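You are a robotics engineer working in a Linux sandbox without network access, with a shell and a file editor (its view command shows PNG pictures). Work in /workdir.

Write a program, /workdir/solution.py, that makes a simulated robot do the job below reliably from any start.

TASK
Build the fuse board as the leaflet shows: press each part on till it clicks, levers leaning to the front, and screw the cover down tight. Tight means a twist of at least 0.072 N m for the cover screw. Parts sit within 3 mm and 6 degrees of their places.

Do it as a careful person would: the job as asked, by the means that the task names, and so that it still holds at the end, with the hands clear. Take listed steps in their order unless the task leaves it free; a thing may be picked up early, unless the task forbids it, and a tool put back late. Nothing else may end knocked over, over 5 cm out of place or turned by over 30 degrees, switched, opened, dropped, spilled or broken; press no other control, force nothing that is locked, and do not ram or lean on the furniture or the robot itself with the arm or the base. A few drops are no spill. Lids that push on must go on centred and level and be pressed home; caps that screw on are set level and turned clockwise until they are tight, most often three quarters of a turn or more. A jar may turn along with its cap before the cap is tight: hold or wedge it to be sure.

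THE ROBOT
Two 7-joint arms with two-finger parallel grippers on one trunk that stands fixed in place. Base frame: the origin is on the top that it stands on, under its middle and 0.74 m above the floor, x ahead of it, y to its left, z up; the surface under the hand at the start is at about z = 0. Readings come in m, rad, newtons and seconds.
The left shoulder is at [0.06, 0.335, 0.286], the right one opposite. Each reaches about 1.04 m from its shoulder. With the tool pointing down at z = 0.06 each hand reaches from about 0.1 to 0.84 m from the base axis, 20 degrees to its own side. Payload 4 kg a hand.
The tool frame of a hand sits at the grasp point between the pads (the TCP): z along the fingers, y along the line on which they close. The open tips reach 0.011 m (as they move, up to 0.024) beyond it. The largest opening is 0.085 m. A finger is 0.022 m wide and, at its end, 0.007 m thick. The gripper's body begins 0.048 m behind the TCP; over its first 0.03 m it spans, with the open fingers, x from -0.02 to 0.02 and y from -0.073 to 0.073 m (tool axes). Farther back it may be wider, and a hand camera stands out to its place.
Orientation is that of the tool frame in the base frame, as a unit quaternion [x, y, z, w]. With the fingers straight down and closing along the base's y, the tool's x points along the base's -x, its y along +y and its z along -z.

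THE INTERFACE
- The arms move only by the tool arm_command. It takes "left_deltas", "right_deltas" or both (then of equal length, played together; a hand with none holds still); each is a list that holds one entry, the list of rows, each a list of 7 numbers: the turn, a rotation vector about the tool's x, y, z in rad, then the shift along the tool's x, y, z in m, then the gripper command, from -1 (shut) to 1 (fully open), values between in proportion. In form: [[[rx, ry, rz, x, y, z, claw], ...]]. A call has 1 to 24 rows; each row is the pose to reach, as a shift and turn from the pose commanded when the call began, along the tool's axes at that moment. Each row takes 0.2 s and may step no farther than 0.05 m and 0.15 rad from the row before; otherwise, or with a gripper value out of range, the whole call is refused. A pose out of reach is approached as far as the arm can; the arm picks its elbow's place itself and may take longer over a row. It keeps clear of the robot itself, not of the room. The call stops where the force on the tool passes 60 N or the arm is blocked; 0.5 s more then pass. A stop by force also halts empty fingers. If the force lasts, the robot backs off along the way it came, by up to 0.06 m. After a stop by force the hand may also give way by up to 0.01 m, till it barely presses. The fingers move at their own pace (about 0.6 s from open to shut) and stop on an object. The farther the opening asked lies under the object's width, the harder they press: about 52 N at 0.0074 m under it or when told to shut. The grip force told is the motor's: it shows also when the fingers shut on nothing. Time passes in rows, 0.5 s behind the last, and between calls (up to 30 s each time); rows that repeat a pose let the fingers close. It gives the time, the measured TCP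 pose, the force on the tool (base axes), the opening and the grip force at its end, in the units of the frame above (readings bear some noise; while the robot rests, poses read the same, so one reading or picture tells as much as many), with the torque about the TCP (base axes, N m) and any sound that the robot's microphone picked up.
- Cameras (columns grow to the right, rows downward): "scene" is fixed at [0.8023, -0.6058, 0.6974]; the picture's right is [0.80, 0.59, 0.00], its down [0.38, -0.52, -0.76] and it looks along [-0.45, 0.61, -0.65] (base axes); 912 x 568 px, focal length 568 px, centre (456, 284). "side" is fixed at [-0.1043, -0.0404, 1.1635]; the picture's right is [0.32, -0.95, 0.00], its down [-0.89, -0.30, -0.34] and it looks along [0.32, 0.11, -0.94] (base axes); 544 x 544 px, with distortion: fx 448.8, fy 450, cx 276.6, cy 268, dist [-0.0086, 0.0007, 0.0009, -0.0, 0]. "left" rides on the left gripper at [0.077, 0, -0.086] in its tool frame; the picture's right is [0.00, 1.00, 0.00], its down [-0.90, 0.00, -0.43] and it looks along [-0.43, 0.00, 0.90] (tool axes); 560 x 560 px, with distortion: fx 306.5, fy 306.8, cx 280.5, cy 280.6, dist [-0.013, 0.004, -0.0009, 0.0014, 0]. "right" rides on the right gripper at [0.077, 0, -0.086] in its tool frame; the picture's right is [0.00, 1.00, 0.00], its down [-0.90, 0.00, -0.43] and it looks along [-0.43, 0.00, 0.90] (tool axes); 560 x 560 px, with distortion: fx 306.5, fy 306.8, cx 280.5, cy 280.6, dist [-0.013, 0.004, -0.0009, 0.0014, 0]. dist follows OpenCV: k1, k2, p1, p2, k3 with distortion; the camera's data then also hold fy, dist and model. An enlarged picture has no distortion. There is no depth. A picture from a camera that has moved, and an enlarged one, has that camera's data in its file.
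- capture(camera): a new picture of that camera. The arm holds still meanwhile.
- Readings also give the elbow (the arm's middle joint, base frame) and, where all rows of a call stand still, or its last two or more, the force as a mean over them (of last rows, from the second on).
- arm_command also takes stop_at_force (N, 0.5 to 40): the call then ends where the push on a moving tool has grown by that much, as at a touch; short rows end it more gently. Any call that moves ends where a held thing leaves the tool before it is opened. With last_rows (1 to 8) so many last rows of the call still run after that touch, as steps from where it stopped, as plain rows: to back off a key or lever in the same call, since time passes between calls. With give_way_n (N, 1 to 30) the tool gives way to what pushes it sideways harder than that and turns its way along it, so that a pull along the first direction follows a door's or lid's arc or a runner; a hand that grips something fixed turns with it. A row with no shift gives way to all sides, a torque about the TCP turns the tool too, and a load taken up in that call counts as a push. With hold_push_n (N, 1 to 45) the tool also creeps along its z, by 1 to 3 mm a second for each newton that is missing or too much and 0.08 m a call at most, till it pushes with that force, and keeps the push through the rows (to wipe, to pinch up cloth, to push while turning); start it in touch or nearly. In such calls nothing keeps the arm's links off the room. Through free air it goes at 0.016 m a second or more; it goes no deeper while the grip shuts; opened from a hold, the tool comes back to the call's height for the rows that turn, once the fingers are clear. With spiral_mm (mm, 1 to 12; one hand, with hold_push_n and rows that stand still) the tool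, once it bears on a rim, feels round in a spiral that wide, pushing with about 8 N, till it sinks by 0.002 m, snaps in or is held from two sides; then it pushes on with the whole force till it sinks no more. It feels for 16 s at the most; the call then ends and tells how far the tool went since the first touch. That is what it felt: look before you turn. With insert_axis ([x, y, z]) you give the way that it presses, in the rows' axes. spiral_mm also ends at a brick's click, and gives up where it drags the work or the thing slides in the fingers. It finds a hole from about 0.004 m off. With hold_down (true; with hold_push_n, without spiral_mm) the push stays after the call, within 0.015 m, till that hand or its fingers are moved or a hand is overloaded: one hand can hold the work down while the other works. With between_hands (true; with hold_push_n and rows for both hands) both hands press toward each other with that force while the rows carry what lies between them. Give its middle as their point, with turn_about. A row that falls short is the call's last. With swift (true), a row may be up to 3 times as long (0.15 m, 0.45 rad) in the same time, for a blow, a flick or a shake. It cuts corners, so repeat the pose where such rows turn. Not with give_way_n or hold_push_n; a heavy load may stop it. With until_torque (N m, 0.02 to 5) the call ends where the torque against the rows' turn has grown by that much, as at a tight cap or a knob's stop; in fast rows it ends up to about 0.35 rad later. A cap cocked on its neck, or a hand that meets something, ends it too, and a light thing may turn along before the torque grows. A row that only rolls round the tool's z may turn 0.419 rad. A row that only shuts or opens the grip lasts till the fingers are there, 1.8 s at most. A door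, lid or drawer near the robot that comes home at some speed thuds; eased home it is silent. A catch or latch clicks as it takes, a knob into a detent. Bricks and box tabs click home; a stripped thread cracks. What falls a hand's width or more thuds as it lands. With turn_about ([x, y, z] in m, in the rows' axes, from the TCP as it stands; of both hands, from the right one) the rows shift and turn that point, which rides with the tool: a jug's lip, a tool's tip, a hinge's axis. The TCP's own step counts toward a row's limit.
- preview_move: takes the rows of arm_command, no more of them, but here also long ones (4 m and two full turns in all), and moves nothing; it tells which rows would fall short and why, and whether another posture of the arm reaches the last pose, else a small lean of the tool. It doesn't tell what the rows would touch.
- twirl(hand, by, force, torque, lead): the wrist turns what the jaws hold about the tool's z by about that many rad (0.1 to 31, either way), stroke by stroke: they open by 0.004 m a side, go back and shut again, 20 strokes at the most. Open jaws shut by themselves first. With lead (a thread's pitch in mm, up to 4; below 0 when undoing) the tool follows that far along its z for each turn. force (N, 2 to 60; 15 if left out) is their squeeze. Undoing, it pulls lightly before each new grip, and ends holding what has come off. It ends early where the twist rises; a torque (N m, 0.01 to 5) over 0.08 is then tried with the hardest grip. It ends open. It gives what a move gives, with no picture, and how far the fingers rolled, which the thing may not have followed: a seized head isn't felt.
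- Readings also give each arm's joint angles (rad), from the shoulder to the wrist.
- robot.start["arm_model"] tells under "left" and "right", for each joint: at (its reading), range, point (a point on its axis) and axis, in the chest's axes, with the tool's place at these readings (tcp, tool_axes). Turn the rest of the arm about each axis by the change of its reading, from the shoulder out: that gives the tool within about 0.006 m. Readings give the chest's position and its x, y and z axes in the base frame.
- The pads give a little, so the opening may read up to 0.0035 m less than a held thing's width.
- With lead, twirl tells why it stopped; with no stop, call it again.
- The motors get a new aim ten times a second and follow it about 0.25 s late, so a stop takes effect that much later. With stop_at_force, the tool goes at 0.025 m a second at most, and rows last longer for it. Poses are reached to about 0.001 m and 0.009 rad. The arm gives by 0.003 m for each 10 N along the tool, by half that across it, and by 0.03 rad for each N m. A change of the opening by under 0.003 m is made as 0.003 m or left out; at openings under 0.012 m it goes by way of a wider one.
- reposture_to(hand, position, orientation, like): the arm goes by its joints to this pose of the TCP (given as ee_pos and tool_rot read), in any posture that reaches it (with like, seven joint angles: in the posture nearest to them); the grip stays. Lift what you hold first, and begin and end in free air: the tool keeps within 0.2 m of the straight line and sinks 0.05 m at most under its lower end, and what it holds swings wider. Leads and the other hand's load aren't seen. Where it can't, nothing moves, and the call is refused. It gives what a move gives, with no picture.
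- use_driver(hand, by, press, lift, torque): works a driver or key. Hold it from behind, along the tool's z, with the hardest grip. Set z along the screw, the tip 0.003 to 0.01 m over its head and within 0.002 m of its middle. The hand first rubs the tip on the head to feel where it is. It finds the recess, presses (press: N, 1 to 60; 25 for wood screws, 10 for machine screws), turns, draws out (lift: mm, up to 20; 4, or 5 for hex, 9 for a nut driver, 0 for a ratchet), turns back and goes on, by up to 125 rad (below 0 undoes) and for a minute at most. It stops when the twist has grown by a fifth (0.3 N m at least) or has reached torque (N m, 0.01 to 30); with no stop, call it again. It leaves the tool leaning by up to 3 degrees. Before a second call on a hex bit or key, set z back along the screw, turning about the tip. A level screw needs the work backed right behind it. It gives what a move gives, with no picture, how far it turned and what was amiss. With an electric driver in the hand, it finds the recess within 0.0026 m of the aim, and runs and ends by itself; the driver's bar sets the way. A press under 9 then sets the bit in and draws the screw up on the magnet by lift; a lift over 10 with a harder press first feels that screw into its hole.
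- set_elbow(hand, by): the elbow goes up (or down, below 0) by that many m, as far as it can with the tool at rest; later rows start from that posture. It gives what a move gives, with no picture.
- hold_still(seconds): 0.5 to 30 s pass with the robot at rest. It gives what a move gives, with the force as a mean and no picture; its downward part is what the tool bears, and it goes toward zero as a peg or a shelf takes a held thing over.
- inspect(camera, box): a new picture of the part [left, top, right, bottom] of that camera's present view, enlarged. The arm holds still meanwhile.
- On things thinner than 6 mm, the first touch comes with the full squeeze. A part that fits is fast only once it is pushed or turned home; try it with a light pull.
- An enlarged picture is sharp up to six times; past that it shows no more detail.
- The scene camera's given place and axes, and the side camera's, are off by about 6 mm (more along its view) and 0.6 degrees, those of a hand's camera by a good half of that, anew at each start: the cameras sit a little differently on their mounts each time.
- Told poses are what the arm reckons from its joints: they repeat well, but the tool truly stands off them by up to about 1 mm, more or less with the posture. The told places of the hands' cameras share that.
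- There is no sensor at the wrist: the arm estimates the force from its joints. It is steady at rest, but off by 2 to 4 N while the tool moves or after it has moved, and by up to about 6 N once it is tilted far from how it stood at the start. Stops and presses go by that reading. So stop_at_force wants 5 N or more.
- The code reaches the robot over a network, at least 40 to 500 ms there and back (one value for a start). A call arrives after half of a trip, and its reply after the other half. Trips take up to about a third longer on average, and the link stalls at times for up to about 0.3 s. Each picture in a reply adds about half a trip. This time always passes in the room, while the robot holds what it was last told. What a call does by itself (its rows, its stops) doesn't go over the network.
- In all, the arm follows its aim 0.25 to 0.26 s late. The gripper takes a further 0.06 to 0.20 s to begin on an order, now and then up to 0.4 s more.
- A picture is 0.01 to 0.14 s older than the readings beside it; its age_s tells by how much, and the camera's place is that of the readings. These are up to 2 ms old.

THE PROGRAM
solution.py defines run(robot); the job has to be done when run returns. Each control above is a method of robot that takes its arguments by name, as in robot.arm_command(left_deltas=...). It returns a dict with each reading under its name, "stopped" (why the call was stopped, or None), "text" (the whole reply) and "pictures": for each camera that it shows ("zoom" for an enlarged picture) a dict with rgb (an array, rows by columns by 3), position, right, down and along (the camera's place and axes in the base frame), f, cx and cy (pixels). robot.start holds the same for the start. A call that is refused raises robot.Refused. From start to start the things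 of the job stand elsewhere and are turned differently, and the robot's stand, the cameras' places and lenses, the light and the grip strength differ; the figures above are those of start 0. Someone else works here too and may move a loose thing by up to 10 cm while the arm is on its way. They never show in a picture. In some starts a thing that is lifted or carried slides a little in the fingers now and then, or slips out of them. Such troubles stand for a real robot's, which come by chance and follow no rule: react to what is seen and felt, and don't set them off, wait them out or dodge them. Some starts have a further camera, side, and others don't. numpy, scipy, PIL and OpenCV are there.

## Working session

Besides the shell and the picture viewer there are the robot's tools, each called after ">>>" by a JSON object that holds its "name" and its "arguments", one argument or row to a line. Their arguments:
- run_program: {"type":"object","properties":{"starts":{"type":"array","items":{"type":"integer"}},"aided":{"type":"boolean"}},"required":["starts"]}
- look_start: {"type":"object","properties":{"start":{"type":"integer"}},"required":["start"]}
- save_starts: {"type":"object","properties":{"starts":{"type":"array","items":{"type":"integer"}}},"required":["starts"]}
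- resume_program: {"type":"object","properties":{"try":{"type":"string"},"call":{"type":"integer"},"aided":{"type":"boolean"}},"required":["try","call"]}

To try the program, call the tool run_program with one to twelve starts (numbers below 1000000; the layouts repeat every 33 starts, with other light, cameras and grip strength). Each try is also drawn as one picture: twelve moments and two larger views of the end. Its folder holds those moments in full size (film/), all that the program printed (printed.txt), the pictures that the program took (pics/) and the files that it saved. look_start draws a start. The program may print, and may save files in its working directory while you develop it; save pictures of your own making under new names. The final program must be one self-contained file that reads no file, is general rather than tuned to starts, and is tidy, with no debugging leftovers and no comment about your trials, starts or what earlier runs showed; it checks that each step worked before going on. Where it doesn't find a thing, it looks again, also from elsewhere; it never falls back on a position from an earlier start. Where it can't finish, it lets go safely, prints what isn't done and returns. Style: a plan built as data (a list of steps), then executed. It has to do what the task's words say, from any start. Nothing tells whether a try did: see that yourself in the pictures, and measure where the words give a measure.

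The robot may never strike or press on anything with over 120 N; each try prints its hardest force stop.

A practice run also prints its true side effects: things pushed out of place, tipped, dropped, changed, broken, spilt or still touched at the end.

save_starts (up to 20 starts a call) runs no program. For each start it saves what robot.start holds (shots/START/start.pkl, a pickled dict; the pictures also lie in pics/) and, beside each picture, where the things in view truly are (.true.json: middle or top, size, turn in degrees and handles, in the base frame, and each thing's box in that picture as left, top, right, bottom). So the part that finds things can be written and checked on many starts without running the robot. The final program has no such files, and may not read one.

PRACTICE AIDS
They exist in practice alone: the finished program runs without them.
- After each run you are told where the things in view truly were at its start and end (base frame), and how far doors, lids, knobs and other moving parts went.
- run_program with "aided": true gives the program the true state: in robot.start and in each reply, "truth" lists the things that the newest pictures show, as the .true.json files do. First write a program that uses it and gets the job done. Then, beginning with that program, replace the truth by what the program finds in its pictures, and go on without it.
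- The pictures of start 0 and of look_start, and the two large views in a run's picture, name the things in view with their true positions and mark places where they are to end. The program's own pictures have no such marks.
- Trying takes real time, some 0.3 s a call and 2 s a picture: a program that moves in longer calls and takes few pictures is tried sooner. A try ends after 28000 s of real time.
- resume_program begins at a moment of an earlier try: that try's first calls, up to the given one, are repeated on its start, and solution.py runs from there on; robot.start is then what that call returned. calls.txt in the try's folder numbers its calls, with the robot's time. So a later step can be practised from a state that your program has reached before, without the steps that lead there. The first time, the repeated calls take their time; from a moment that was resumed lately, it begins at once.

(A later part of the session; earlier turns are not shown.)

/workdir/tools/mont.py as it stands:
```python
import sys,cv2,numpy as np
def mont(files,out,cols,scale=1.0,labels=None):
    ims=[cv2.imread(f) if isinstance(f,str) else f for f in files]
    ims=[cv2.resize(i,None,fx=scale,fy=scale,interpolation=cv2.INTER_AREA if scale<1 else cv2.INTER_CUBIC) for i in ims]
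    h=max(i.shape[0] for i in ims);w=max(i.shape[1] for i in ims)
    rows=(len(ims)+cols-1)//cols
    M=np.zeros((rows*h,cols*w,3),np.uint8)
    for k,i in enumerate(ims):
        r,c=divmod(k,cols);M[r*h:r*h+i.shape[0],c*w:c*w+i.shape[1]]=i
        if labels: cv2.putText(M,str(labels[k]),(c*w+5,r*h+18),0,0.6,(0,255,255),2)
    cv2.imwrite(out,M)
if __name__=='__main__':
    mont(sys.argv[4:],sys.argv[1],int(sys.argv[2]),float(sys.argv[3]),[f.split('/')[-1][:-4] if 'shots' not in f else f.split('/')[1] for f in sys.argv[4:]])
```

View /workdir/tmp/a.png

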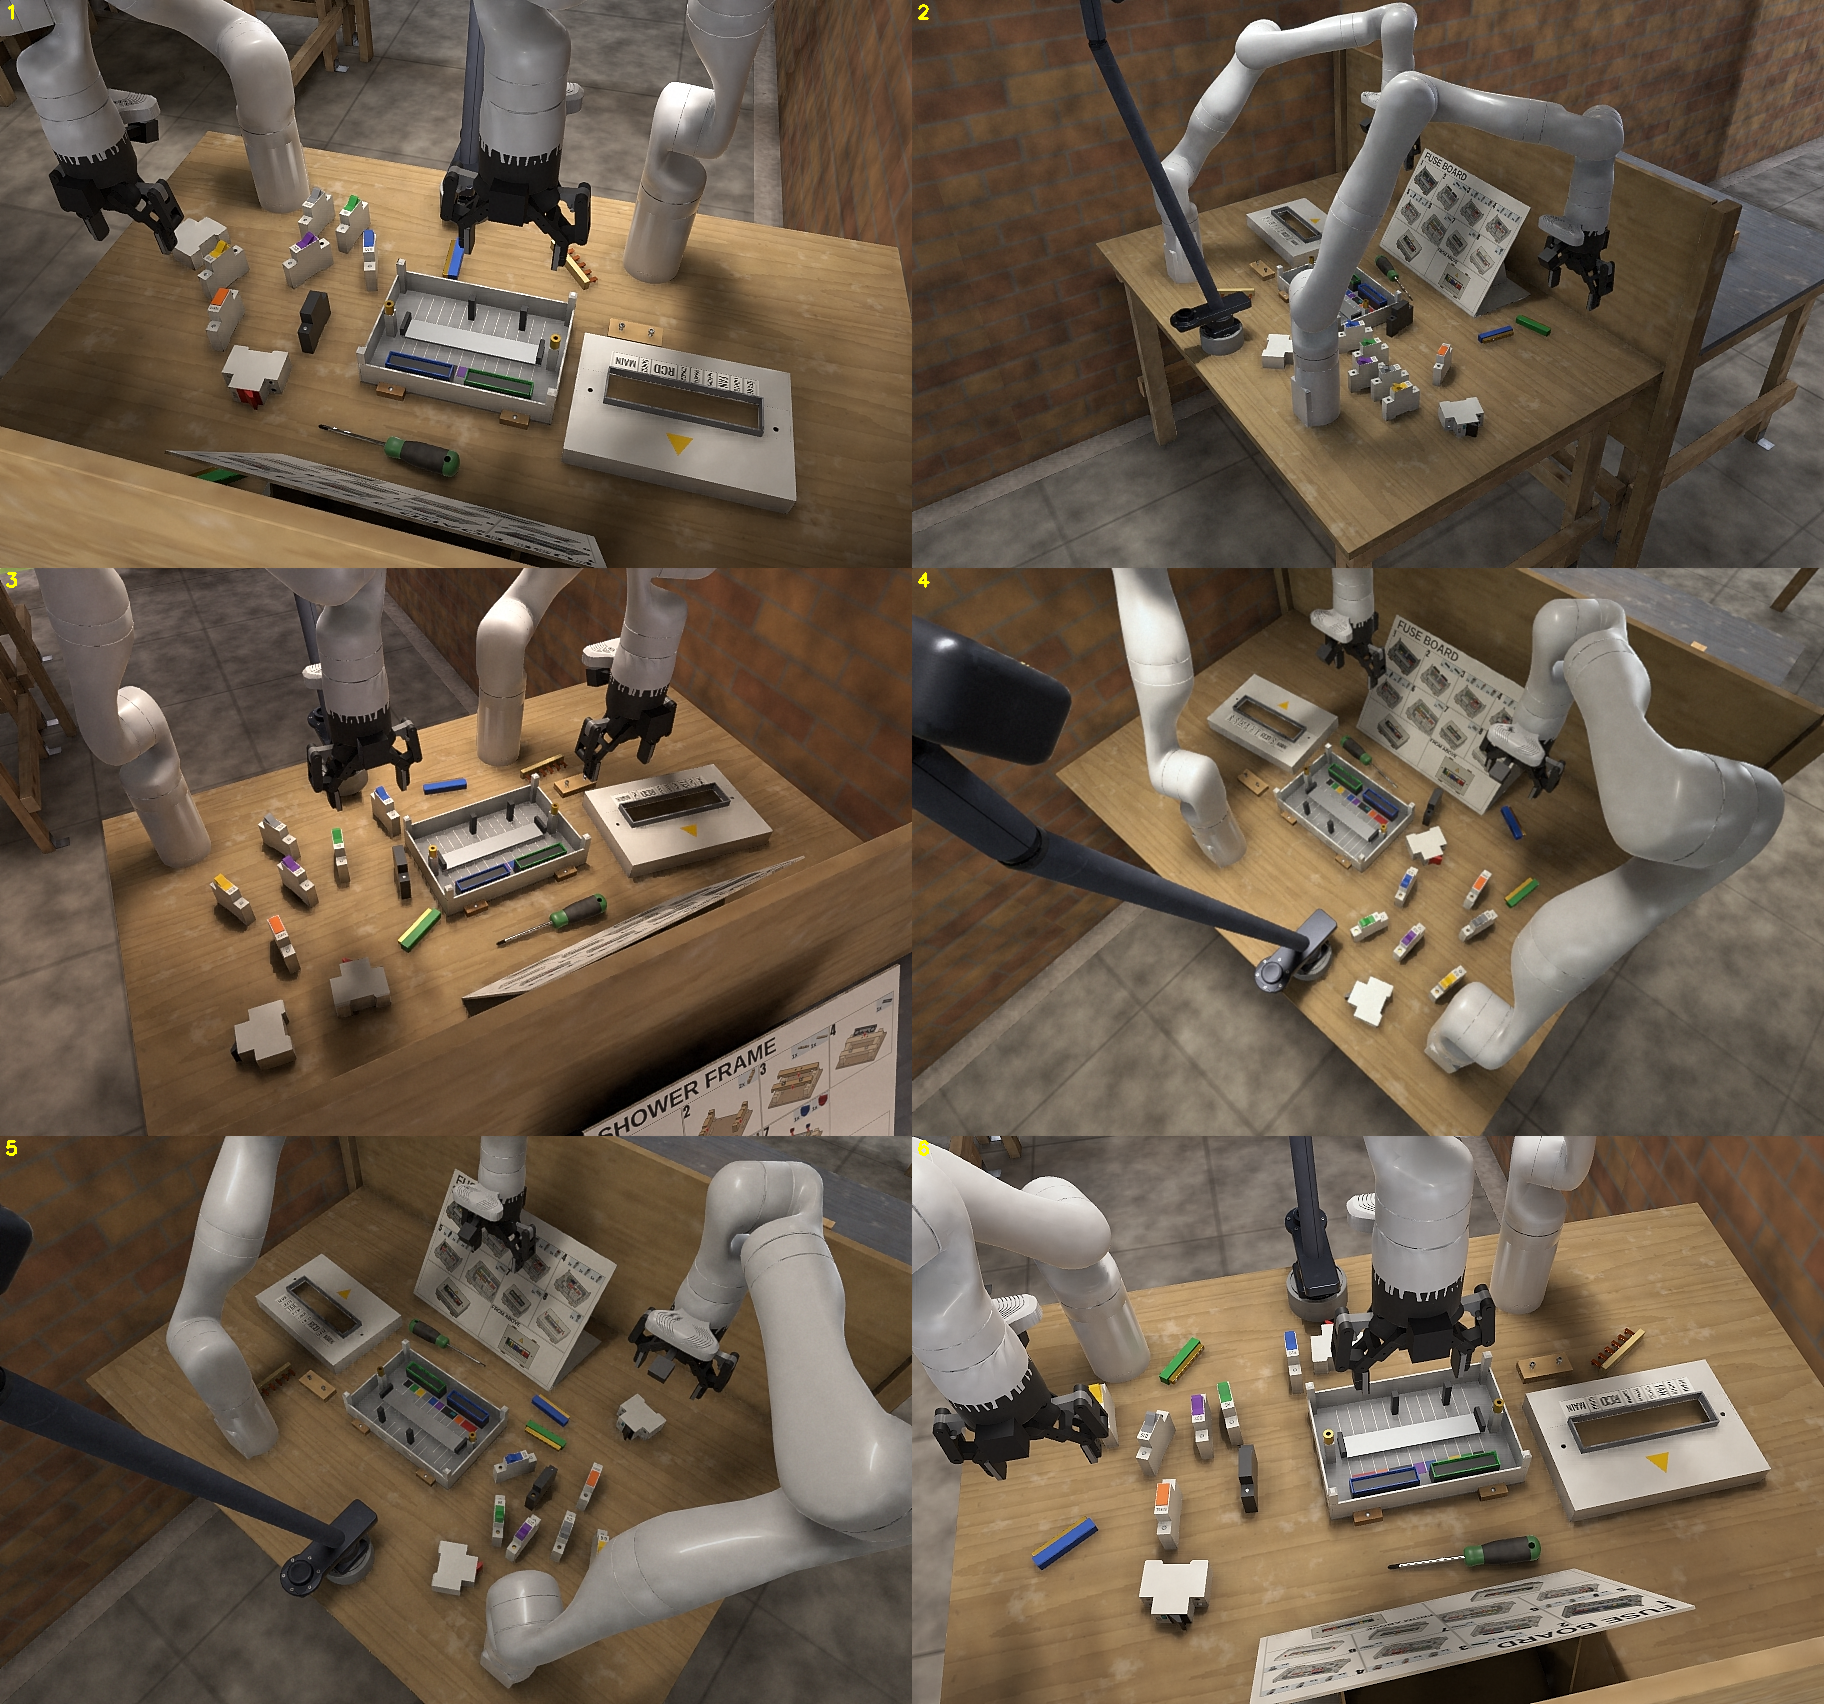

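```bash
cd /workdir; python3 - <<'E'
import json,collections,pickle
D=collections.defaultdict(list)
for s in range(40):
    seen={}
    for c in ['scene','left','right','side']:
        try: t=json.load(open(f'/workdir/shots/{s}/pics/000_{c}.true.json'))['things']
        except Exception as e: continue
        for x in t: seen[(x['name'],tuple(x['centre']))]=x
    for k,x in seen.items(): D[x['name']].append((s,x))
for n,l in D.items():
    print(n,len(l),set(tuple(x['size']) for s,x in l))
    print('   ',' '.join(f"{s}:({x['centre'][0]:.2f},{x['centre'][1]:.2f},{x['yaw']:.0f}{'T' if x['tilt'] else ''})" for s,x in l))
E
```

```text
fuse board cover 40 {(0.289, 0.199, 0.05)}
    0:(0.38,0.51,88) 1:(0.36,0.39,-90) 2:(0.41,0.33,-92) 3:(0.40,0.53,-98) 4:(0.39,0.52,-83) 5:(0.39,0.45,-95) 6:(0.38,0.41,-89) 7:(0.41,0.39,-87) 8:(0.40,0.40,-89) 9:(0.38,0.39,-97) 10:(0.36,0.48,-93) 11:(0.39,0.49,-79) 12:(0.39,0.55,-86) 13:(0.32,0.59,-92) 14:(0.45,0.53,9) 15:(0.40,0.54,-91) 16:(0.90,-0.12,180) 17:(0.33,0.48,-90) 18:(0.38,0.55,-82) 19:(0.38,0.53,-83) 20:(0.41,0.44,-91) 21:(0.32,0.46,-88) 22:(0.93,-0.10,172) 23:(0.38,0.49,-91) 24:(0.38,0.53,-92) 25:(0.40,0.53,-86) 26:(0.37,0.51,-87) 27:(0.39,0.55,98) 28:(0.38,0.49,-96) 29:(0.37,0.50,-86) 30:(0.31,0.58,-88) 31:(0.31,0.57,-89) 32:(0.37,0.26,-82) 33:(0.38,0.51,88) 34:(0.36,0.39,-90) 35:(0.41,0.33,-92) 36:(0.40,0.53,-98) 37:(0.39,0.52,-83) 38:(0.39,0.45,-95) 39:(0.38,0.41,-89)
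blank module 40 {(0.018, 0.082, 0.072)}
    0:(0.44,-0.01,-65) 1:(0.34,-0.15,-87) 2:(0.38,-0.20,-75) 3:(0.30,0.01,-102) 4:(0.46,0.03,-74) 5:(0.33,-0.20,-87) 6:(0.34,-0.16,-97) 7:(0.31,-0.21,-95) 8:(0.39,-0.18,-89) 9:(0.29,-0.17,-98) 10:(0.29,-0.18,-70) 11:(0.38,-0.09,-90) 12:(0.35,-0.09,-85) 13:(0.27,-0.05,-81) 14:(0.40,-0.12,-103) 15:(0.36,-0.11,-111) 16:(0.28,0.06,-179) 17:(0.25,-0.16,-80) 18:(0.36,-0.13,-64) 19:(0.36,-0.08,-115) 20:(0.35,-0.15,-100) 21:(0.37,-0.08,-68) 22:(0.33,0.06,-162) 23:(0.42,-0.08,-98) 24:(0.43,-0.10,-106) 25:(0.25,0.02,-99) 26:(0.26,0.00,-70) 27:(0.36,-0.10,-90) 28:(0.30,-0.11,-78) 29:(0.40,-0.11,-73) 30:(0.24,-0.08,-120) 31:(0.39,0.07,-83) 32:(0.33,-0.39,-75) 33:(0.44,-0.01,-65) 34:(0.34,-0.15,-87) 35:(0.38,-0.20,-75) 36:(0.30,0.01,-102) 37:(0.46,0.02,-74) 38:(0.33,-0.20,-87) 39:(0.34,-0.16,-97)
green breaker 40 {(0.018, 0.082, 0.082)}
    0:(0.14,-0.02,-115) 1:(0.13,-0.17,-99) 2:(0.23,-0.28,-100) 3:(0.22,-0.08,-102) 4:(0.13,-0.06,-110) 5:(0.23,-0.17,-56) 6:(0.22,-0.17,-86) 7:(0.21,-0.17,-96) 8:(0.36,-0.10,-87) 9:(0.14,-0.14,-122) 10:(0.13,-0.11,-88) 11:(0.22,0.02,-92) 12:(0.21,0.02,-94) 13:(0.16,-0.03,-87) 14:(0.23,-0.09,-85) 15:(0.35,-0.03,-100) 16:(0.33,0.10,-173) 17:(0.30,-0.06,-121) 18:(0.22,-0.08,-74) 19:(0.26,-0.07,-95) 20:(0.32,-0.08,-94) 21:(0.08,-0.07,-84) 22:(0.42,0.18,146) 23:(0.21,-0.07,-67) 24:(0.12,0.04,-103) 25:(0.13,0.03,-105) 26:(0.14,-0.03,-89) 27:(0.12,-0.02,-61) 28:(0.12,0.01,-81) 29:(0.18,-0.07,-103) 30:(0.12,-0.02,-79) 31:(0.11,-0.02,-98) 32:(0.12,-0.25,-90) 33:(0.14,-0.02,-115) 34:(0.13,-0.17,-99) 35:(0.23,-0.28,-100) 36:(0.22,-0.08,-102) 37:(0.13,-0.06,-110) 38:(0.23,-0.17,-56) 39:(0.22,-0.17,-86)
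yellow breaker 40 {(0.018, 0.082, 0.082)}
    0:(0.21,-0.27,-95) 1:(0.28,-0.33,-109) 2:(0.20,-0.43,-94) 3:(0.24,-0.28,-64) 4:(0.14,-0.26,-100) 5:(0.29,-0.35,-64) 6:(0.18,-0.35,-87) 7:(0.22,-0.37,-112) 8:(0.23,-0.33,-88) 9:(0.28,-0.39,-124) 10:(0.08,-0.17,-128) 11:(0.14,-0.24,-82) 12:(0.33,-0.22,-93) 13:(0.10,-0.18,-93) 14:(0.20,-0.28,-78) 15:(0.26,-0.25,-97) 16:(0.13,0.02,-178) 17:(0.18,-0.28,-114) 18:(0.14,-0.21,-64) 19:(0.25,-0.23,-112) 20:(0.25,-0.39,-98) 21:(0.08,-0.15,-66) 22:(0.14,0.15,-154) 23:(0.35,-0.17,-87) 24:(0.16,-0.27,-86) 25:(0.24,-0.26,-93) 26:(0.13,-0.19,-114) 27:(0.12,-0.14,-98) 28:(0.34,-0.27,-112) 29:(0.14,-0.18,-84) 30:(0.06,-0.11,-94) 31:(0.15,-0.22,-65) 32:(0.35,-0.53,-76) 33:(0.21,-0.27,-95) 34:(0.28,-0.33,-109) 35:(0.20,-0.43,-94) 36:(0.24,-0.28,-64) 37:(0.14,-0.26,-100) 38:(0.29,-0.35,-64) 39:(0.18,-0.35,-87)
grey breaker 40 {(0.018, 0.082, 0.082)}
    0:(0.24,-0.21,-66) 1:(0.12,-0.23,-99) 2:(0.21,-0.38,-101) 3:(0.14,-0.17,-63) 4:(0.28,-0.23,-107) 5:(0.28,-0.28,-74) 6:(0.25,-0.28,-115) 7:(0.33,-0.34,-82) 8:(0.23,-0.18,-111) 9:(0.15,-0.28,-107) 10:(0.23,-0.26,-86) 11:(0.34,-0.20,-68) 12:(0.16,-0.21,-69) 13:(0.08,-0.08,-66) 14:(0.11,-0.06,-116) 15:(0.23,-0.07,-100) 16:(0.18,0.04,154) 17:(0.22,-0.22,-104) 18:(0.25,-0.20,-106) 19:(0.25,-0.17,-96) 20:(0.19,-0.17,-108) 21:(0.19,-0.12,-75) 22:(0.20,0.17,-174) 23:(0.20,-0.22,-98) 24:(0.22,-0.19,-111) 25:(0.10,-0.15,-71) 26:(0.27,-0.24,-82) 27:(0.12,-0.10,-90) 28:(0.14,-0.20,-62) 29:(0.26,-0.22,-100) 30:(0.21,-0.19,-98) 31:(0.06,-0.14,-81) 32:(0.20,-0.47,-119) 33:(0.24,-0.21,-66) 34:(0.12,-0.23,-99) 35:(0.21,-0.38,-101) 36:(0.14,-0.17,-63) 37:(0.28,-0.23,-107) 38:(0.28,-0.28,-74) 39:(0.25,-0.28,-115)
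blue breaker 40 {(0.018, 0.082, 0.082)}
    0:(0.26,-0.07,-110) 1:(0.20,-0.11,-71) 2:(0.24,-0.20,-108) 3:(0.16,0.03,-82) 4:(0.25,-0.06,-76) 5:(0.33,-0.13,-121) 6:(0.15,-0.06,-92) 7:(0.36,-0.12,-60) 8:(0.12,-0.04,-101) 9:(0.15,-0.01,-123) 10:(0.24,-0.08,-54) 11:(0.37,-0.01,-99) 12:(0.28,-0.04,-79) 13:(0.15,0.02,-89) 14:(0.27,-0.04,-97) 15:(0.14,0.02,-53) 16:(0.38,0.04,-178) 17:(0.11,0.00,-61) 18:(0.23,0.01,-119) 19:(0.35,-0.00,-115) 20:(0.19,-0.12,-92) 21:(0.23,-0.06,-113) 22:(0.39,0.06,167) 23:(0.14,0.05,-97) 24:(0.24,0.01,-95) 25:(0.27,-0.04,-107) 26:(0.14,0.06,-66) 27:(0.26,-0.03,-70) 28:(0.23,-0.02,-113) 29:(0.16,0.06,-105) 30:(0.23,0.04,-85) 31:(0.28,0.02,-125) 32:(0.33,-0.27,-111) 33:(0.26,-0.07,-110) 34:(0.20,-0.11,-71) 35:(0.24,-0.20,-108) 36:(0.16,0.03,-82) 37:(0.25,-0.06,-76) 38:(0.33,-0.13,-121) 39:(0.15,-0.06,-92)
purple breaker 40 {(0.018, 0.082, 0.082)}
    0:(0.28,-0.14,-84) 1:(0.23,-0.21,-120) 2:(0.19,-0.33,-103) 3:(0.25,-0.17,-69) 4:(0.16,-0.14,-91) 5:(0.23,-0.23,-88) 6:(0.23,-0.21,-93) 7:(0.25,-0.27,-88) 8:(0.24,-0.23,-94) 9:(0.14,-0.23,-99) 10:(0.19,-0.16,-104) 11:(0.16,-0.07,-62) 12:(0.30,-0.17,-86) 13:(0.27,0.04,-94) 14:(0.33,-0.17,-78) 15:(0.24,-0.17,-111) 16:(0.24,0.09,-175) 17:(0.14,-0.08,-92) 18:(0.14,-0.14,-78) 19:(0.24,-0.13,-88) 20:(0.14,-0.23,-83) 21:(0.21,-0.22,-72) 22:(0.25,-0.01,176) 23:(0.24,-0.17,-98) 24:(0.25,-0.09,-120) 25:(0.14,-0.07,-84) 26:(0.12,-0.10,-119) 27:(0.35,-0.14,-99) 28:(0.12,-0.13,-55) 29:(0.12,-0.02,-100) 30:(0.09,-0.07,-94) 31:(0.17,-0.07,-104) 32:(0.23,-0.38,-124) 33:(0.28,-0.14,-84) 34:(0.23,-0.21,-120) 35:(0.19,-0.33,-103) 36:(0.25,-0.17,-69) 37:(0.16,-0.14,-91) 38:(0.23,-0.23,-88) 39:(0.23,-0.21,-93)
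earth leakage trip 40 {(0.036, 0.082, 0.082)}
    0:(0.48,-0.11,-103T) 1:(0.22,-0.42,-146T) 2:(0.28,-0.54,-151T) 3:(0.50,-0.29,-133T) 4:(0.01,-0.15,71T) 5:(0.58,-0.26,129T) 6:(0.48,-0.27,-49T) 7:(0.09,-0.17,-7T) 8:(0.37,-0.28,-83) 9:(0.59,-0.30,-65T) 10:(0.19,-0.38,-92T) 11:(0.09,0.12,65T) 12:(0.07,0.12,-155T) 13:(0.33,-0.12,-104) 14:(0.40,-0.02,-43T) 15:(0.05,-0.15,-80T) 16:(0.43,0.04,1) 17:(0.03,-0.10,147T) 18:(0.19,-0.36,-126T) 19:(0.48,-0.06,120T) 20:(0.35,-0.25,-97) 21:(0.32,-0.21,37T) 22:(0.42,-0.17,-83T) 23:(0.43,-0.34,144T) 24:(0.55,-0.22,-44T) 25:(0.56,-0.16,-83T) 26:(0.43,-0.34,-70T) 27:(0.10,0.11,161T) 28:(0.56,-0.15,-70T) 29:(0.34,-0.17,-95) 30:(0.21,-0.31,-44T) 31:(0.39,-0.25,92T) 32:(0.45,-0.26,-178T) 33:(0.48,-0.11,-103T) 34:(0.22,-0.42,-146T) 35:(0.28,-0.54,-151T) 36:(0.50,-0.29,-133T) 37:(0.01,-0.15,71T) 38:(0.58,-0.26,129T) 39:(0.48,-0.27,-49T)
surge module 40 {(0.018, 0.082, 0.075)}
    0:(0.43,-0.24,-104) 1:(0.37,-0.28,-86) 2:(0.35,-0.39,-57) 3:(0.36,-0.22,-85) 4:(0.35,-0.18,-84) 5:(0.39,-0.27,-77) 6:(0.37,-0.27,-99) 7:(0.46,-0.32,-104) 8:(0.37,-0.33,-98) 9:(0.35,-0.24,-67) 10:(0.32,-0.30,-91) 11:(0.39,-0.27,-110) 12:(0.47,-0.17,-54) 13:(0.31,-0.18,-90) 14:(0.36,-0.23,-73) 15:(0.36,-0.23,-90) 16:(0.15,-0.10,-172) 17:(0.38,-0.28,-86) 18:(0.39,-0.21,-99) 19:(0.39,-0.24,-96) 20:(0.36,-0.33,-93) 21:(0.32,-0.28,-86) 22:(0.15,-0.04,-153) 23:(0.44,-0.25,-115) 24:(0.35,-0.15,-106) 25:(0.34,-0.15,-90) 26:(0.37,-0.21,-55) 27:(0.43,-0.18,-91) 28:(0.35,-0.17,-74) 29:(0.37,-0.25,-58) 30:(0.34,-0.10,-121) 31:(0.33,-0.10,-86) 32:(0.47,-0.41,-103) 33:(0.43,-0.24,-104) 34:(0.37,-0.28,-86) 35:(0.35,-0.39,-57) 36:(0.36,-0.22,-85) 37:(0.35,-0.18,-84) 38:(0.39,-0.27,-77) 39:(0.37,-0.27,-99)
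main isolator 40 {(0.036, 0.082, 0.082)}
    0:(0.45,-0.34,-152T) 1:(0.46,-0.20,-32T) 2:(0.09,-0.13,-78T) 3:(0.48,-0.14,134T) 4:(0.36,-0.04,-157T) 5:(0.11,-0.17,-97T) 6:(0.12,0.01,137T) 7:(0.47,-0.21,153T) 8:(0.12,-0.17,53T) 9:(0.46,-0.25,63T) 10:(0.41,-0.14,150T) 11:(0.56,-0.23,-44T) 12:(0.11,-0.08,-86T) 13:(0.44,0.03,103T) 14:(0.12,-0.19,61T) 15:(0.59,-0.20,174T) 16:(0.44,0.22,-11T) 17:(0.23,-0.39,-32T) 18:(0.13,0.10,-30T) 19:(0.11,0.03,-111T) 20:(0.14,0.01,37T) 21:(0.22,-0.34,66T) 22:(0.22,-0.19,118T) 23:(0.13,0.22,167T) 24:(0.12,-0.07,72T) 25:(0.47,-0.01,30T) 26:(0.46,-0.02,-43T) 27:(0.40,-0.02,5T) 28:(0.39,-0.02,-14T) 29:(0.38,-0.01,-43T) 30:(0.47,-0.05,-112T) 31:(0.04,0.13,-134T) 32:(0.10,-0.13,158T) 33:(0.45,-0.34,-152T) 34:(0.46,-0.20,-32T) 35:(0.09,-0.13,-78T) 36:(0.48,-0.14,134T) 37:(0.36,-0.04,-157T) 38:(0.11,-0.17,-97T) 39:(0.12,0.01,137T)
busbar 40 {(0.108, 0.029, 0.019)}
    0:(0.16,0.60,-113) 1:(0.10,0.21,40) 2:(0.11,0.16,146) 3:(0.16,0.39,-84) 4:(0.12,0.44,68) 5:(0.17,0.40,177) 6:(0.21,0.45,122) 7:(0.14,0.51,64) 8:(0.21,0.46,9) 9:(0.11,0.15,-91) 10:(0.03,0.45,-78) 11:(0.14,0.50,-115) 12:(0.15,0.58,1) 13:(-0.01,0.65,90) 14:(0.13,0.55,83) 15:(0.21,0.59,-4) 16:(0.97,0.03,-1) 17:(-0.05,0.41,-7) 18:(0.16,0.45,-117) 19:(0.04,0.46,90) 20:(0.06,0.20,-16) 21:(0.10,0.46,33) 22:(0.88,0.21,51) 23:(0.08,0.48,-156) 24:(0.11,0.58,-162) 25:(0.12,0.47,159) 26:(0.13,0.51,-71) 27:(0.16,0.25,88) 28:(0.07,0.45,33) 29:(0.11,0.48,-33) 30:(0.07,0.47,85) 31:(-0.02,0.43,93) 32:(0.14,0.11,-76) 33:(0.16,0.60,-113) 34:(0.10,0.21,40) 35:(0.11,0.16,146) 36:(0.16,0.39,-84) 37:(0.12,0.44,68) 38:(0.17,0.40,176) 39:(0.21,0.45,122)
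green terminal bar 40 {(0.088, 0.016, 0.025)}
    0:(0.27,-0.37,-2T) 1:(0.61,-0.19,-53T) 2:(0.64,-0.38,103T) 3:(0.42,-0.01,-62T) 4:(0.42,-0.26,169T) 5:(0.44,-0.13,-86T) 6:(0.09,-0.23,139T) 7:(0.36,-0.27,9T) 8:(0.49,-0.31,157T) 9:(0.40,-0.14,17T) 10:(0.48,-0.25,130T) 11:(0.54,-0.14,3T) 12:(0.45,-0.28,-168T) 13:(0.39,-0.29,84T) 14:(0.49,-0.06,97T) 15:(0.47,-0.30,-8T) 16:(0.38,-0.13,6T) 17:(0.43,-0.19,172T) 18:(0.36,-0.32,-4T) 19:(0.20,-0.33,104T) 20:(0.52,-0.32,-9T) 21:(0.48,-0.19,-138T) 22:(0.31,-0.16,-95T) 23:(0.32,-0.03,-57T) 24:(0.23,-0.34,-163T) 25:(0.28,-0.33,-129T) 26:(0.47,-0.13,127T) 27:(0.56,-0.11,-171T) 28:(0.44,-0.28,-115T) 29:(0.48,-0.24,17T) 30:(0.48,-0.21,-140T) 31:(0.29,-0.26,79T) 32:(0.58,-0.47,-138T) 33:(0.27,-0.37,-2T) 34:(0.61,-0.19,-53T) 35:(0.64,-0.38,103T) 36:(0.42,-0.01,-62T) 37:(0.42,-0.26,169T) 38:(0.44,-0.13,-86T) 39:(0.09,-0.23,139T)
blue terminal bar 40 {(0.088, 0.016, 0.025)}
    0:(0.02,-0.15,-44T) 1:(0.14,0.01,5T) 2:(0.54,-0.36,-10T) 3:(0.11,0.18,-103T) 4:(0.56,-0.14,59T) 5:(0.50,-0.10,85T) 6:(0.37,-0.41,-60T) 7:(0.48,-0.11,-178T) 8:(0.47,-0.23,-9T) 9:(0.39,-0.43,-130T) 10:(0.40,-0.04,-165T) 11:(0.50,-0.06,24T) 12:(0.50,-0.04,125T) 13:(0.51,-0.09,-164T) 14:(0.52,-0.17,-153T) 15:(0.49,-0.10,122T) 16:(0.24,-0.15,72T) 17:(0.56,-0.23,157T) 18:(0.39,-0.03,-150T) 19:(0.15,-0.13,109T) 20:(0.59,-0.17,-169T) 21:(0.43,-0.30,87T) 22:(0.36,-0.05,79T) 23:(0.11,-0.04,-155T) 24:(0.40,-0.01,42T) 25:(0.39,-0.32,12T) 26:(0.62,-0.22,-169T) 27:(0.54,-0.06,11T) 28:(0.47,-0.02,57T) 29:(0.60,-0.08,151T) 30:(0.34,0.03,28T) 31:(0.43,-0.09,97T) 32:(0.21,-0.28,91T) 33:(0.02,-0.15,-44T) 34:(0.14,0.01,5T) 35:(0.54,-0.36,-10T) 36:(0.11,0.18,-103T) 37:(0.56,-0.14,59T) 38:(0.50,-0.10,85T) 39:(0.37,-0.41,-60T)
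cover screw 50 {(0.009, 0.009, 0.02)}
    0:(0.23,0.44,-90) 0:(0.23,0.40,-90) 1:(0.23,0.34,-90) 1:(0.23,0.30,-90) 6:(0.23,0.34,-90) 6:(0.23,0.30,-90) 7:(0.23,0.34,-90) 7:(0.23,0.30,-90) 8:(0.23,0.34,-90) 8:(0.23,0.30,-90) 9:(0.23,0.34,-90) 9:(0.23,0.30,-90) 10:(0.17,0.39,-90) 10:(0.17,0.35,-90) 11:(0.23,0.44,-90) 11:(0.23,0.40,-90) 12:(0.23,0.44,-90) 12:(0.23,0.40,-90) 13:(0.17,0.49,-90) 13:(0.17,0.45,-90) 14:(0.23,0.44,-90) 14:(0.23,0.40,-90) 15:(0.23,0.44,-90) 15:(0.23,0.40,-90) 16:(0.84,0.07,-180) 16:(0.80,0.07,-180) 19:(0.23,0.44,-90) 19:(0.23,0.40,-90) 21:(0.17,0.39,-90) 21:(0.17,0.35,-90) 22:(0.84,0.07,-180) 22:(0.80,0.07,-180) 23:(0.23,0.44,-90) 23:(0.23,0.40,-90) 25:(0.23,0.44,-90) 25:(0.23,0.40,-90) 30:(0.17,0.49,-90) 30:(0.17,0.45,-90) 31:(0.17,0.49,-90) 31:(0.17,0.45,-90) 34:(0.23,0.34,-90) 34:(0.23,0.30,-90) 36:(0.23,0.44,-90) 36:(0.23,0.40,-90) 37:(0.23,0.44,-90) 37:(0.23,0.40,-90) 38:(0.23,0.34,-90) 38:(0.23,0.30,-90) 39:(0.23,0.34,-90) 39:(0.23,0.30,-90)
green screwdriver 25 {(0.204, 0.034, 0.031)}
    0:(0.48,0.20,-91) 2:(0.49,-0.02,-101) 3:(0.50,0.19,-92) 4:(0.47,0.24,-95) 5:(0.49,0.18,-84) 11:(0.48,0.15,-97) 12:(0.47,0.16,-93) 15:(0.48,0.21,-92) 17:(0.42,0.11,-93) 18:(0.46,0.24,-97) 19:(0.47,0.21,-95) 20:(0.50,0.07,-87) 23:(0.49,0.11,-87) 24:(0.49,0.23,-79) 26:(0.47,0.15,-87) 27:(0.49,0.24,-91) 28:(0.49,0.16,-94) 29:(0.47,0.20,-90) 31:(0.42,0.29,-89) 32:(0.48,-0.03,-96) 33:(0.48,0.20,-91) 35:(0.49,-0.02,-101) 36:(0.50,0.19,-92) 38:(0.49,0.17,-84) 39:(0.51,0.11,-95)
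leaflet 31 {(0.42, 0.193, 0.265)}
    1:(0.65,0.09,-91) 2:(0.65,-0.06,-92) 3:(0.65,0.21,-88) 4:(0.63,0.13,-91) 5:(0.65,0.13,-94) 5:(0.92,0.09,90) 6:(0.65,0.04,-89) 7:(0.63,0.15,-89) 8:(0.62,0.09,-91) 9:(0.64,0.09,-91) 10:(0.61,0.12,-91) 13:(0.58,0.34,-91) 14:(0.63,0.18,-90) 16:(0.57,-0.34,179) 17:(0.59,0.08,-97) 18:(0.63,0.23,-94) 20:(0.64,0.16,-88) 21:(0.58,0.15,-89) 22:(0.59,-0.35,178) 24:(0.65,0.28,-88) 25:(0.64,0.17,-90) 26:(0.64,0.13,-93) 27:(0.63,0.22,-88) 28:(0.65,0.18,-91) 29:(0.63,0.20,-93) 30:(0.57,0.29,-91) 32:(0.66,-0.05,-92) 33:(0.64,0.29,-97) 34:(0.65,0.09,-91) 35:(0.65,-0.06,-92) 37:(0.63,0.13,-91)
```

```bash
cd /workdir; python3 tools/mont.py tmp/a.png 2 1 shots/16/pics/000_scene.png shots/22/pics/000_scene.png shots/16/pics/000_side.png shots/22/pics/000_side.png  shots/14/pics/000_scene.png shots/13/pics/000_scene.png; python3 tools/mont.py tmp/b.png 6 0.6 $(for i in $(seq 0 32); do echo shots/$i/pics/000_side.png; done)
```

```text
(no output)
```

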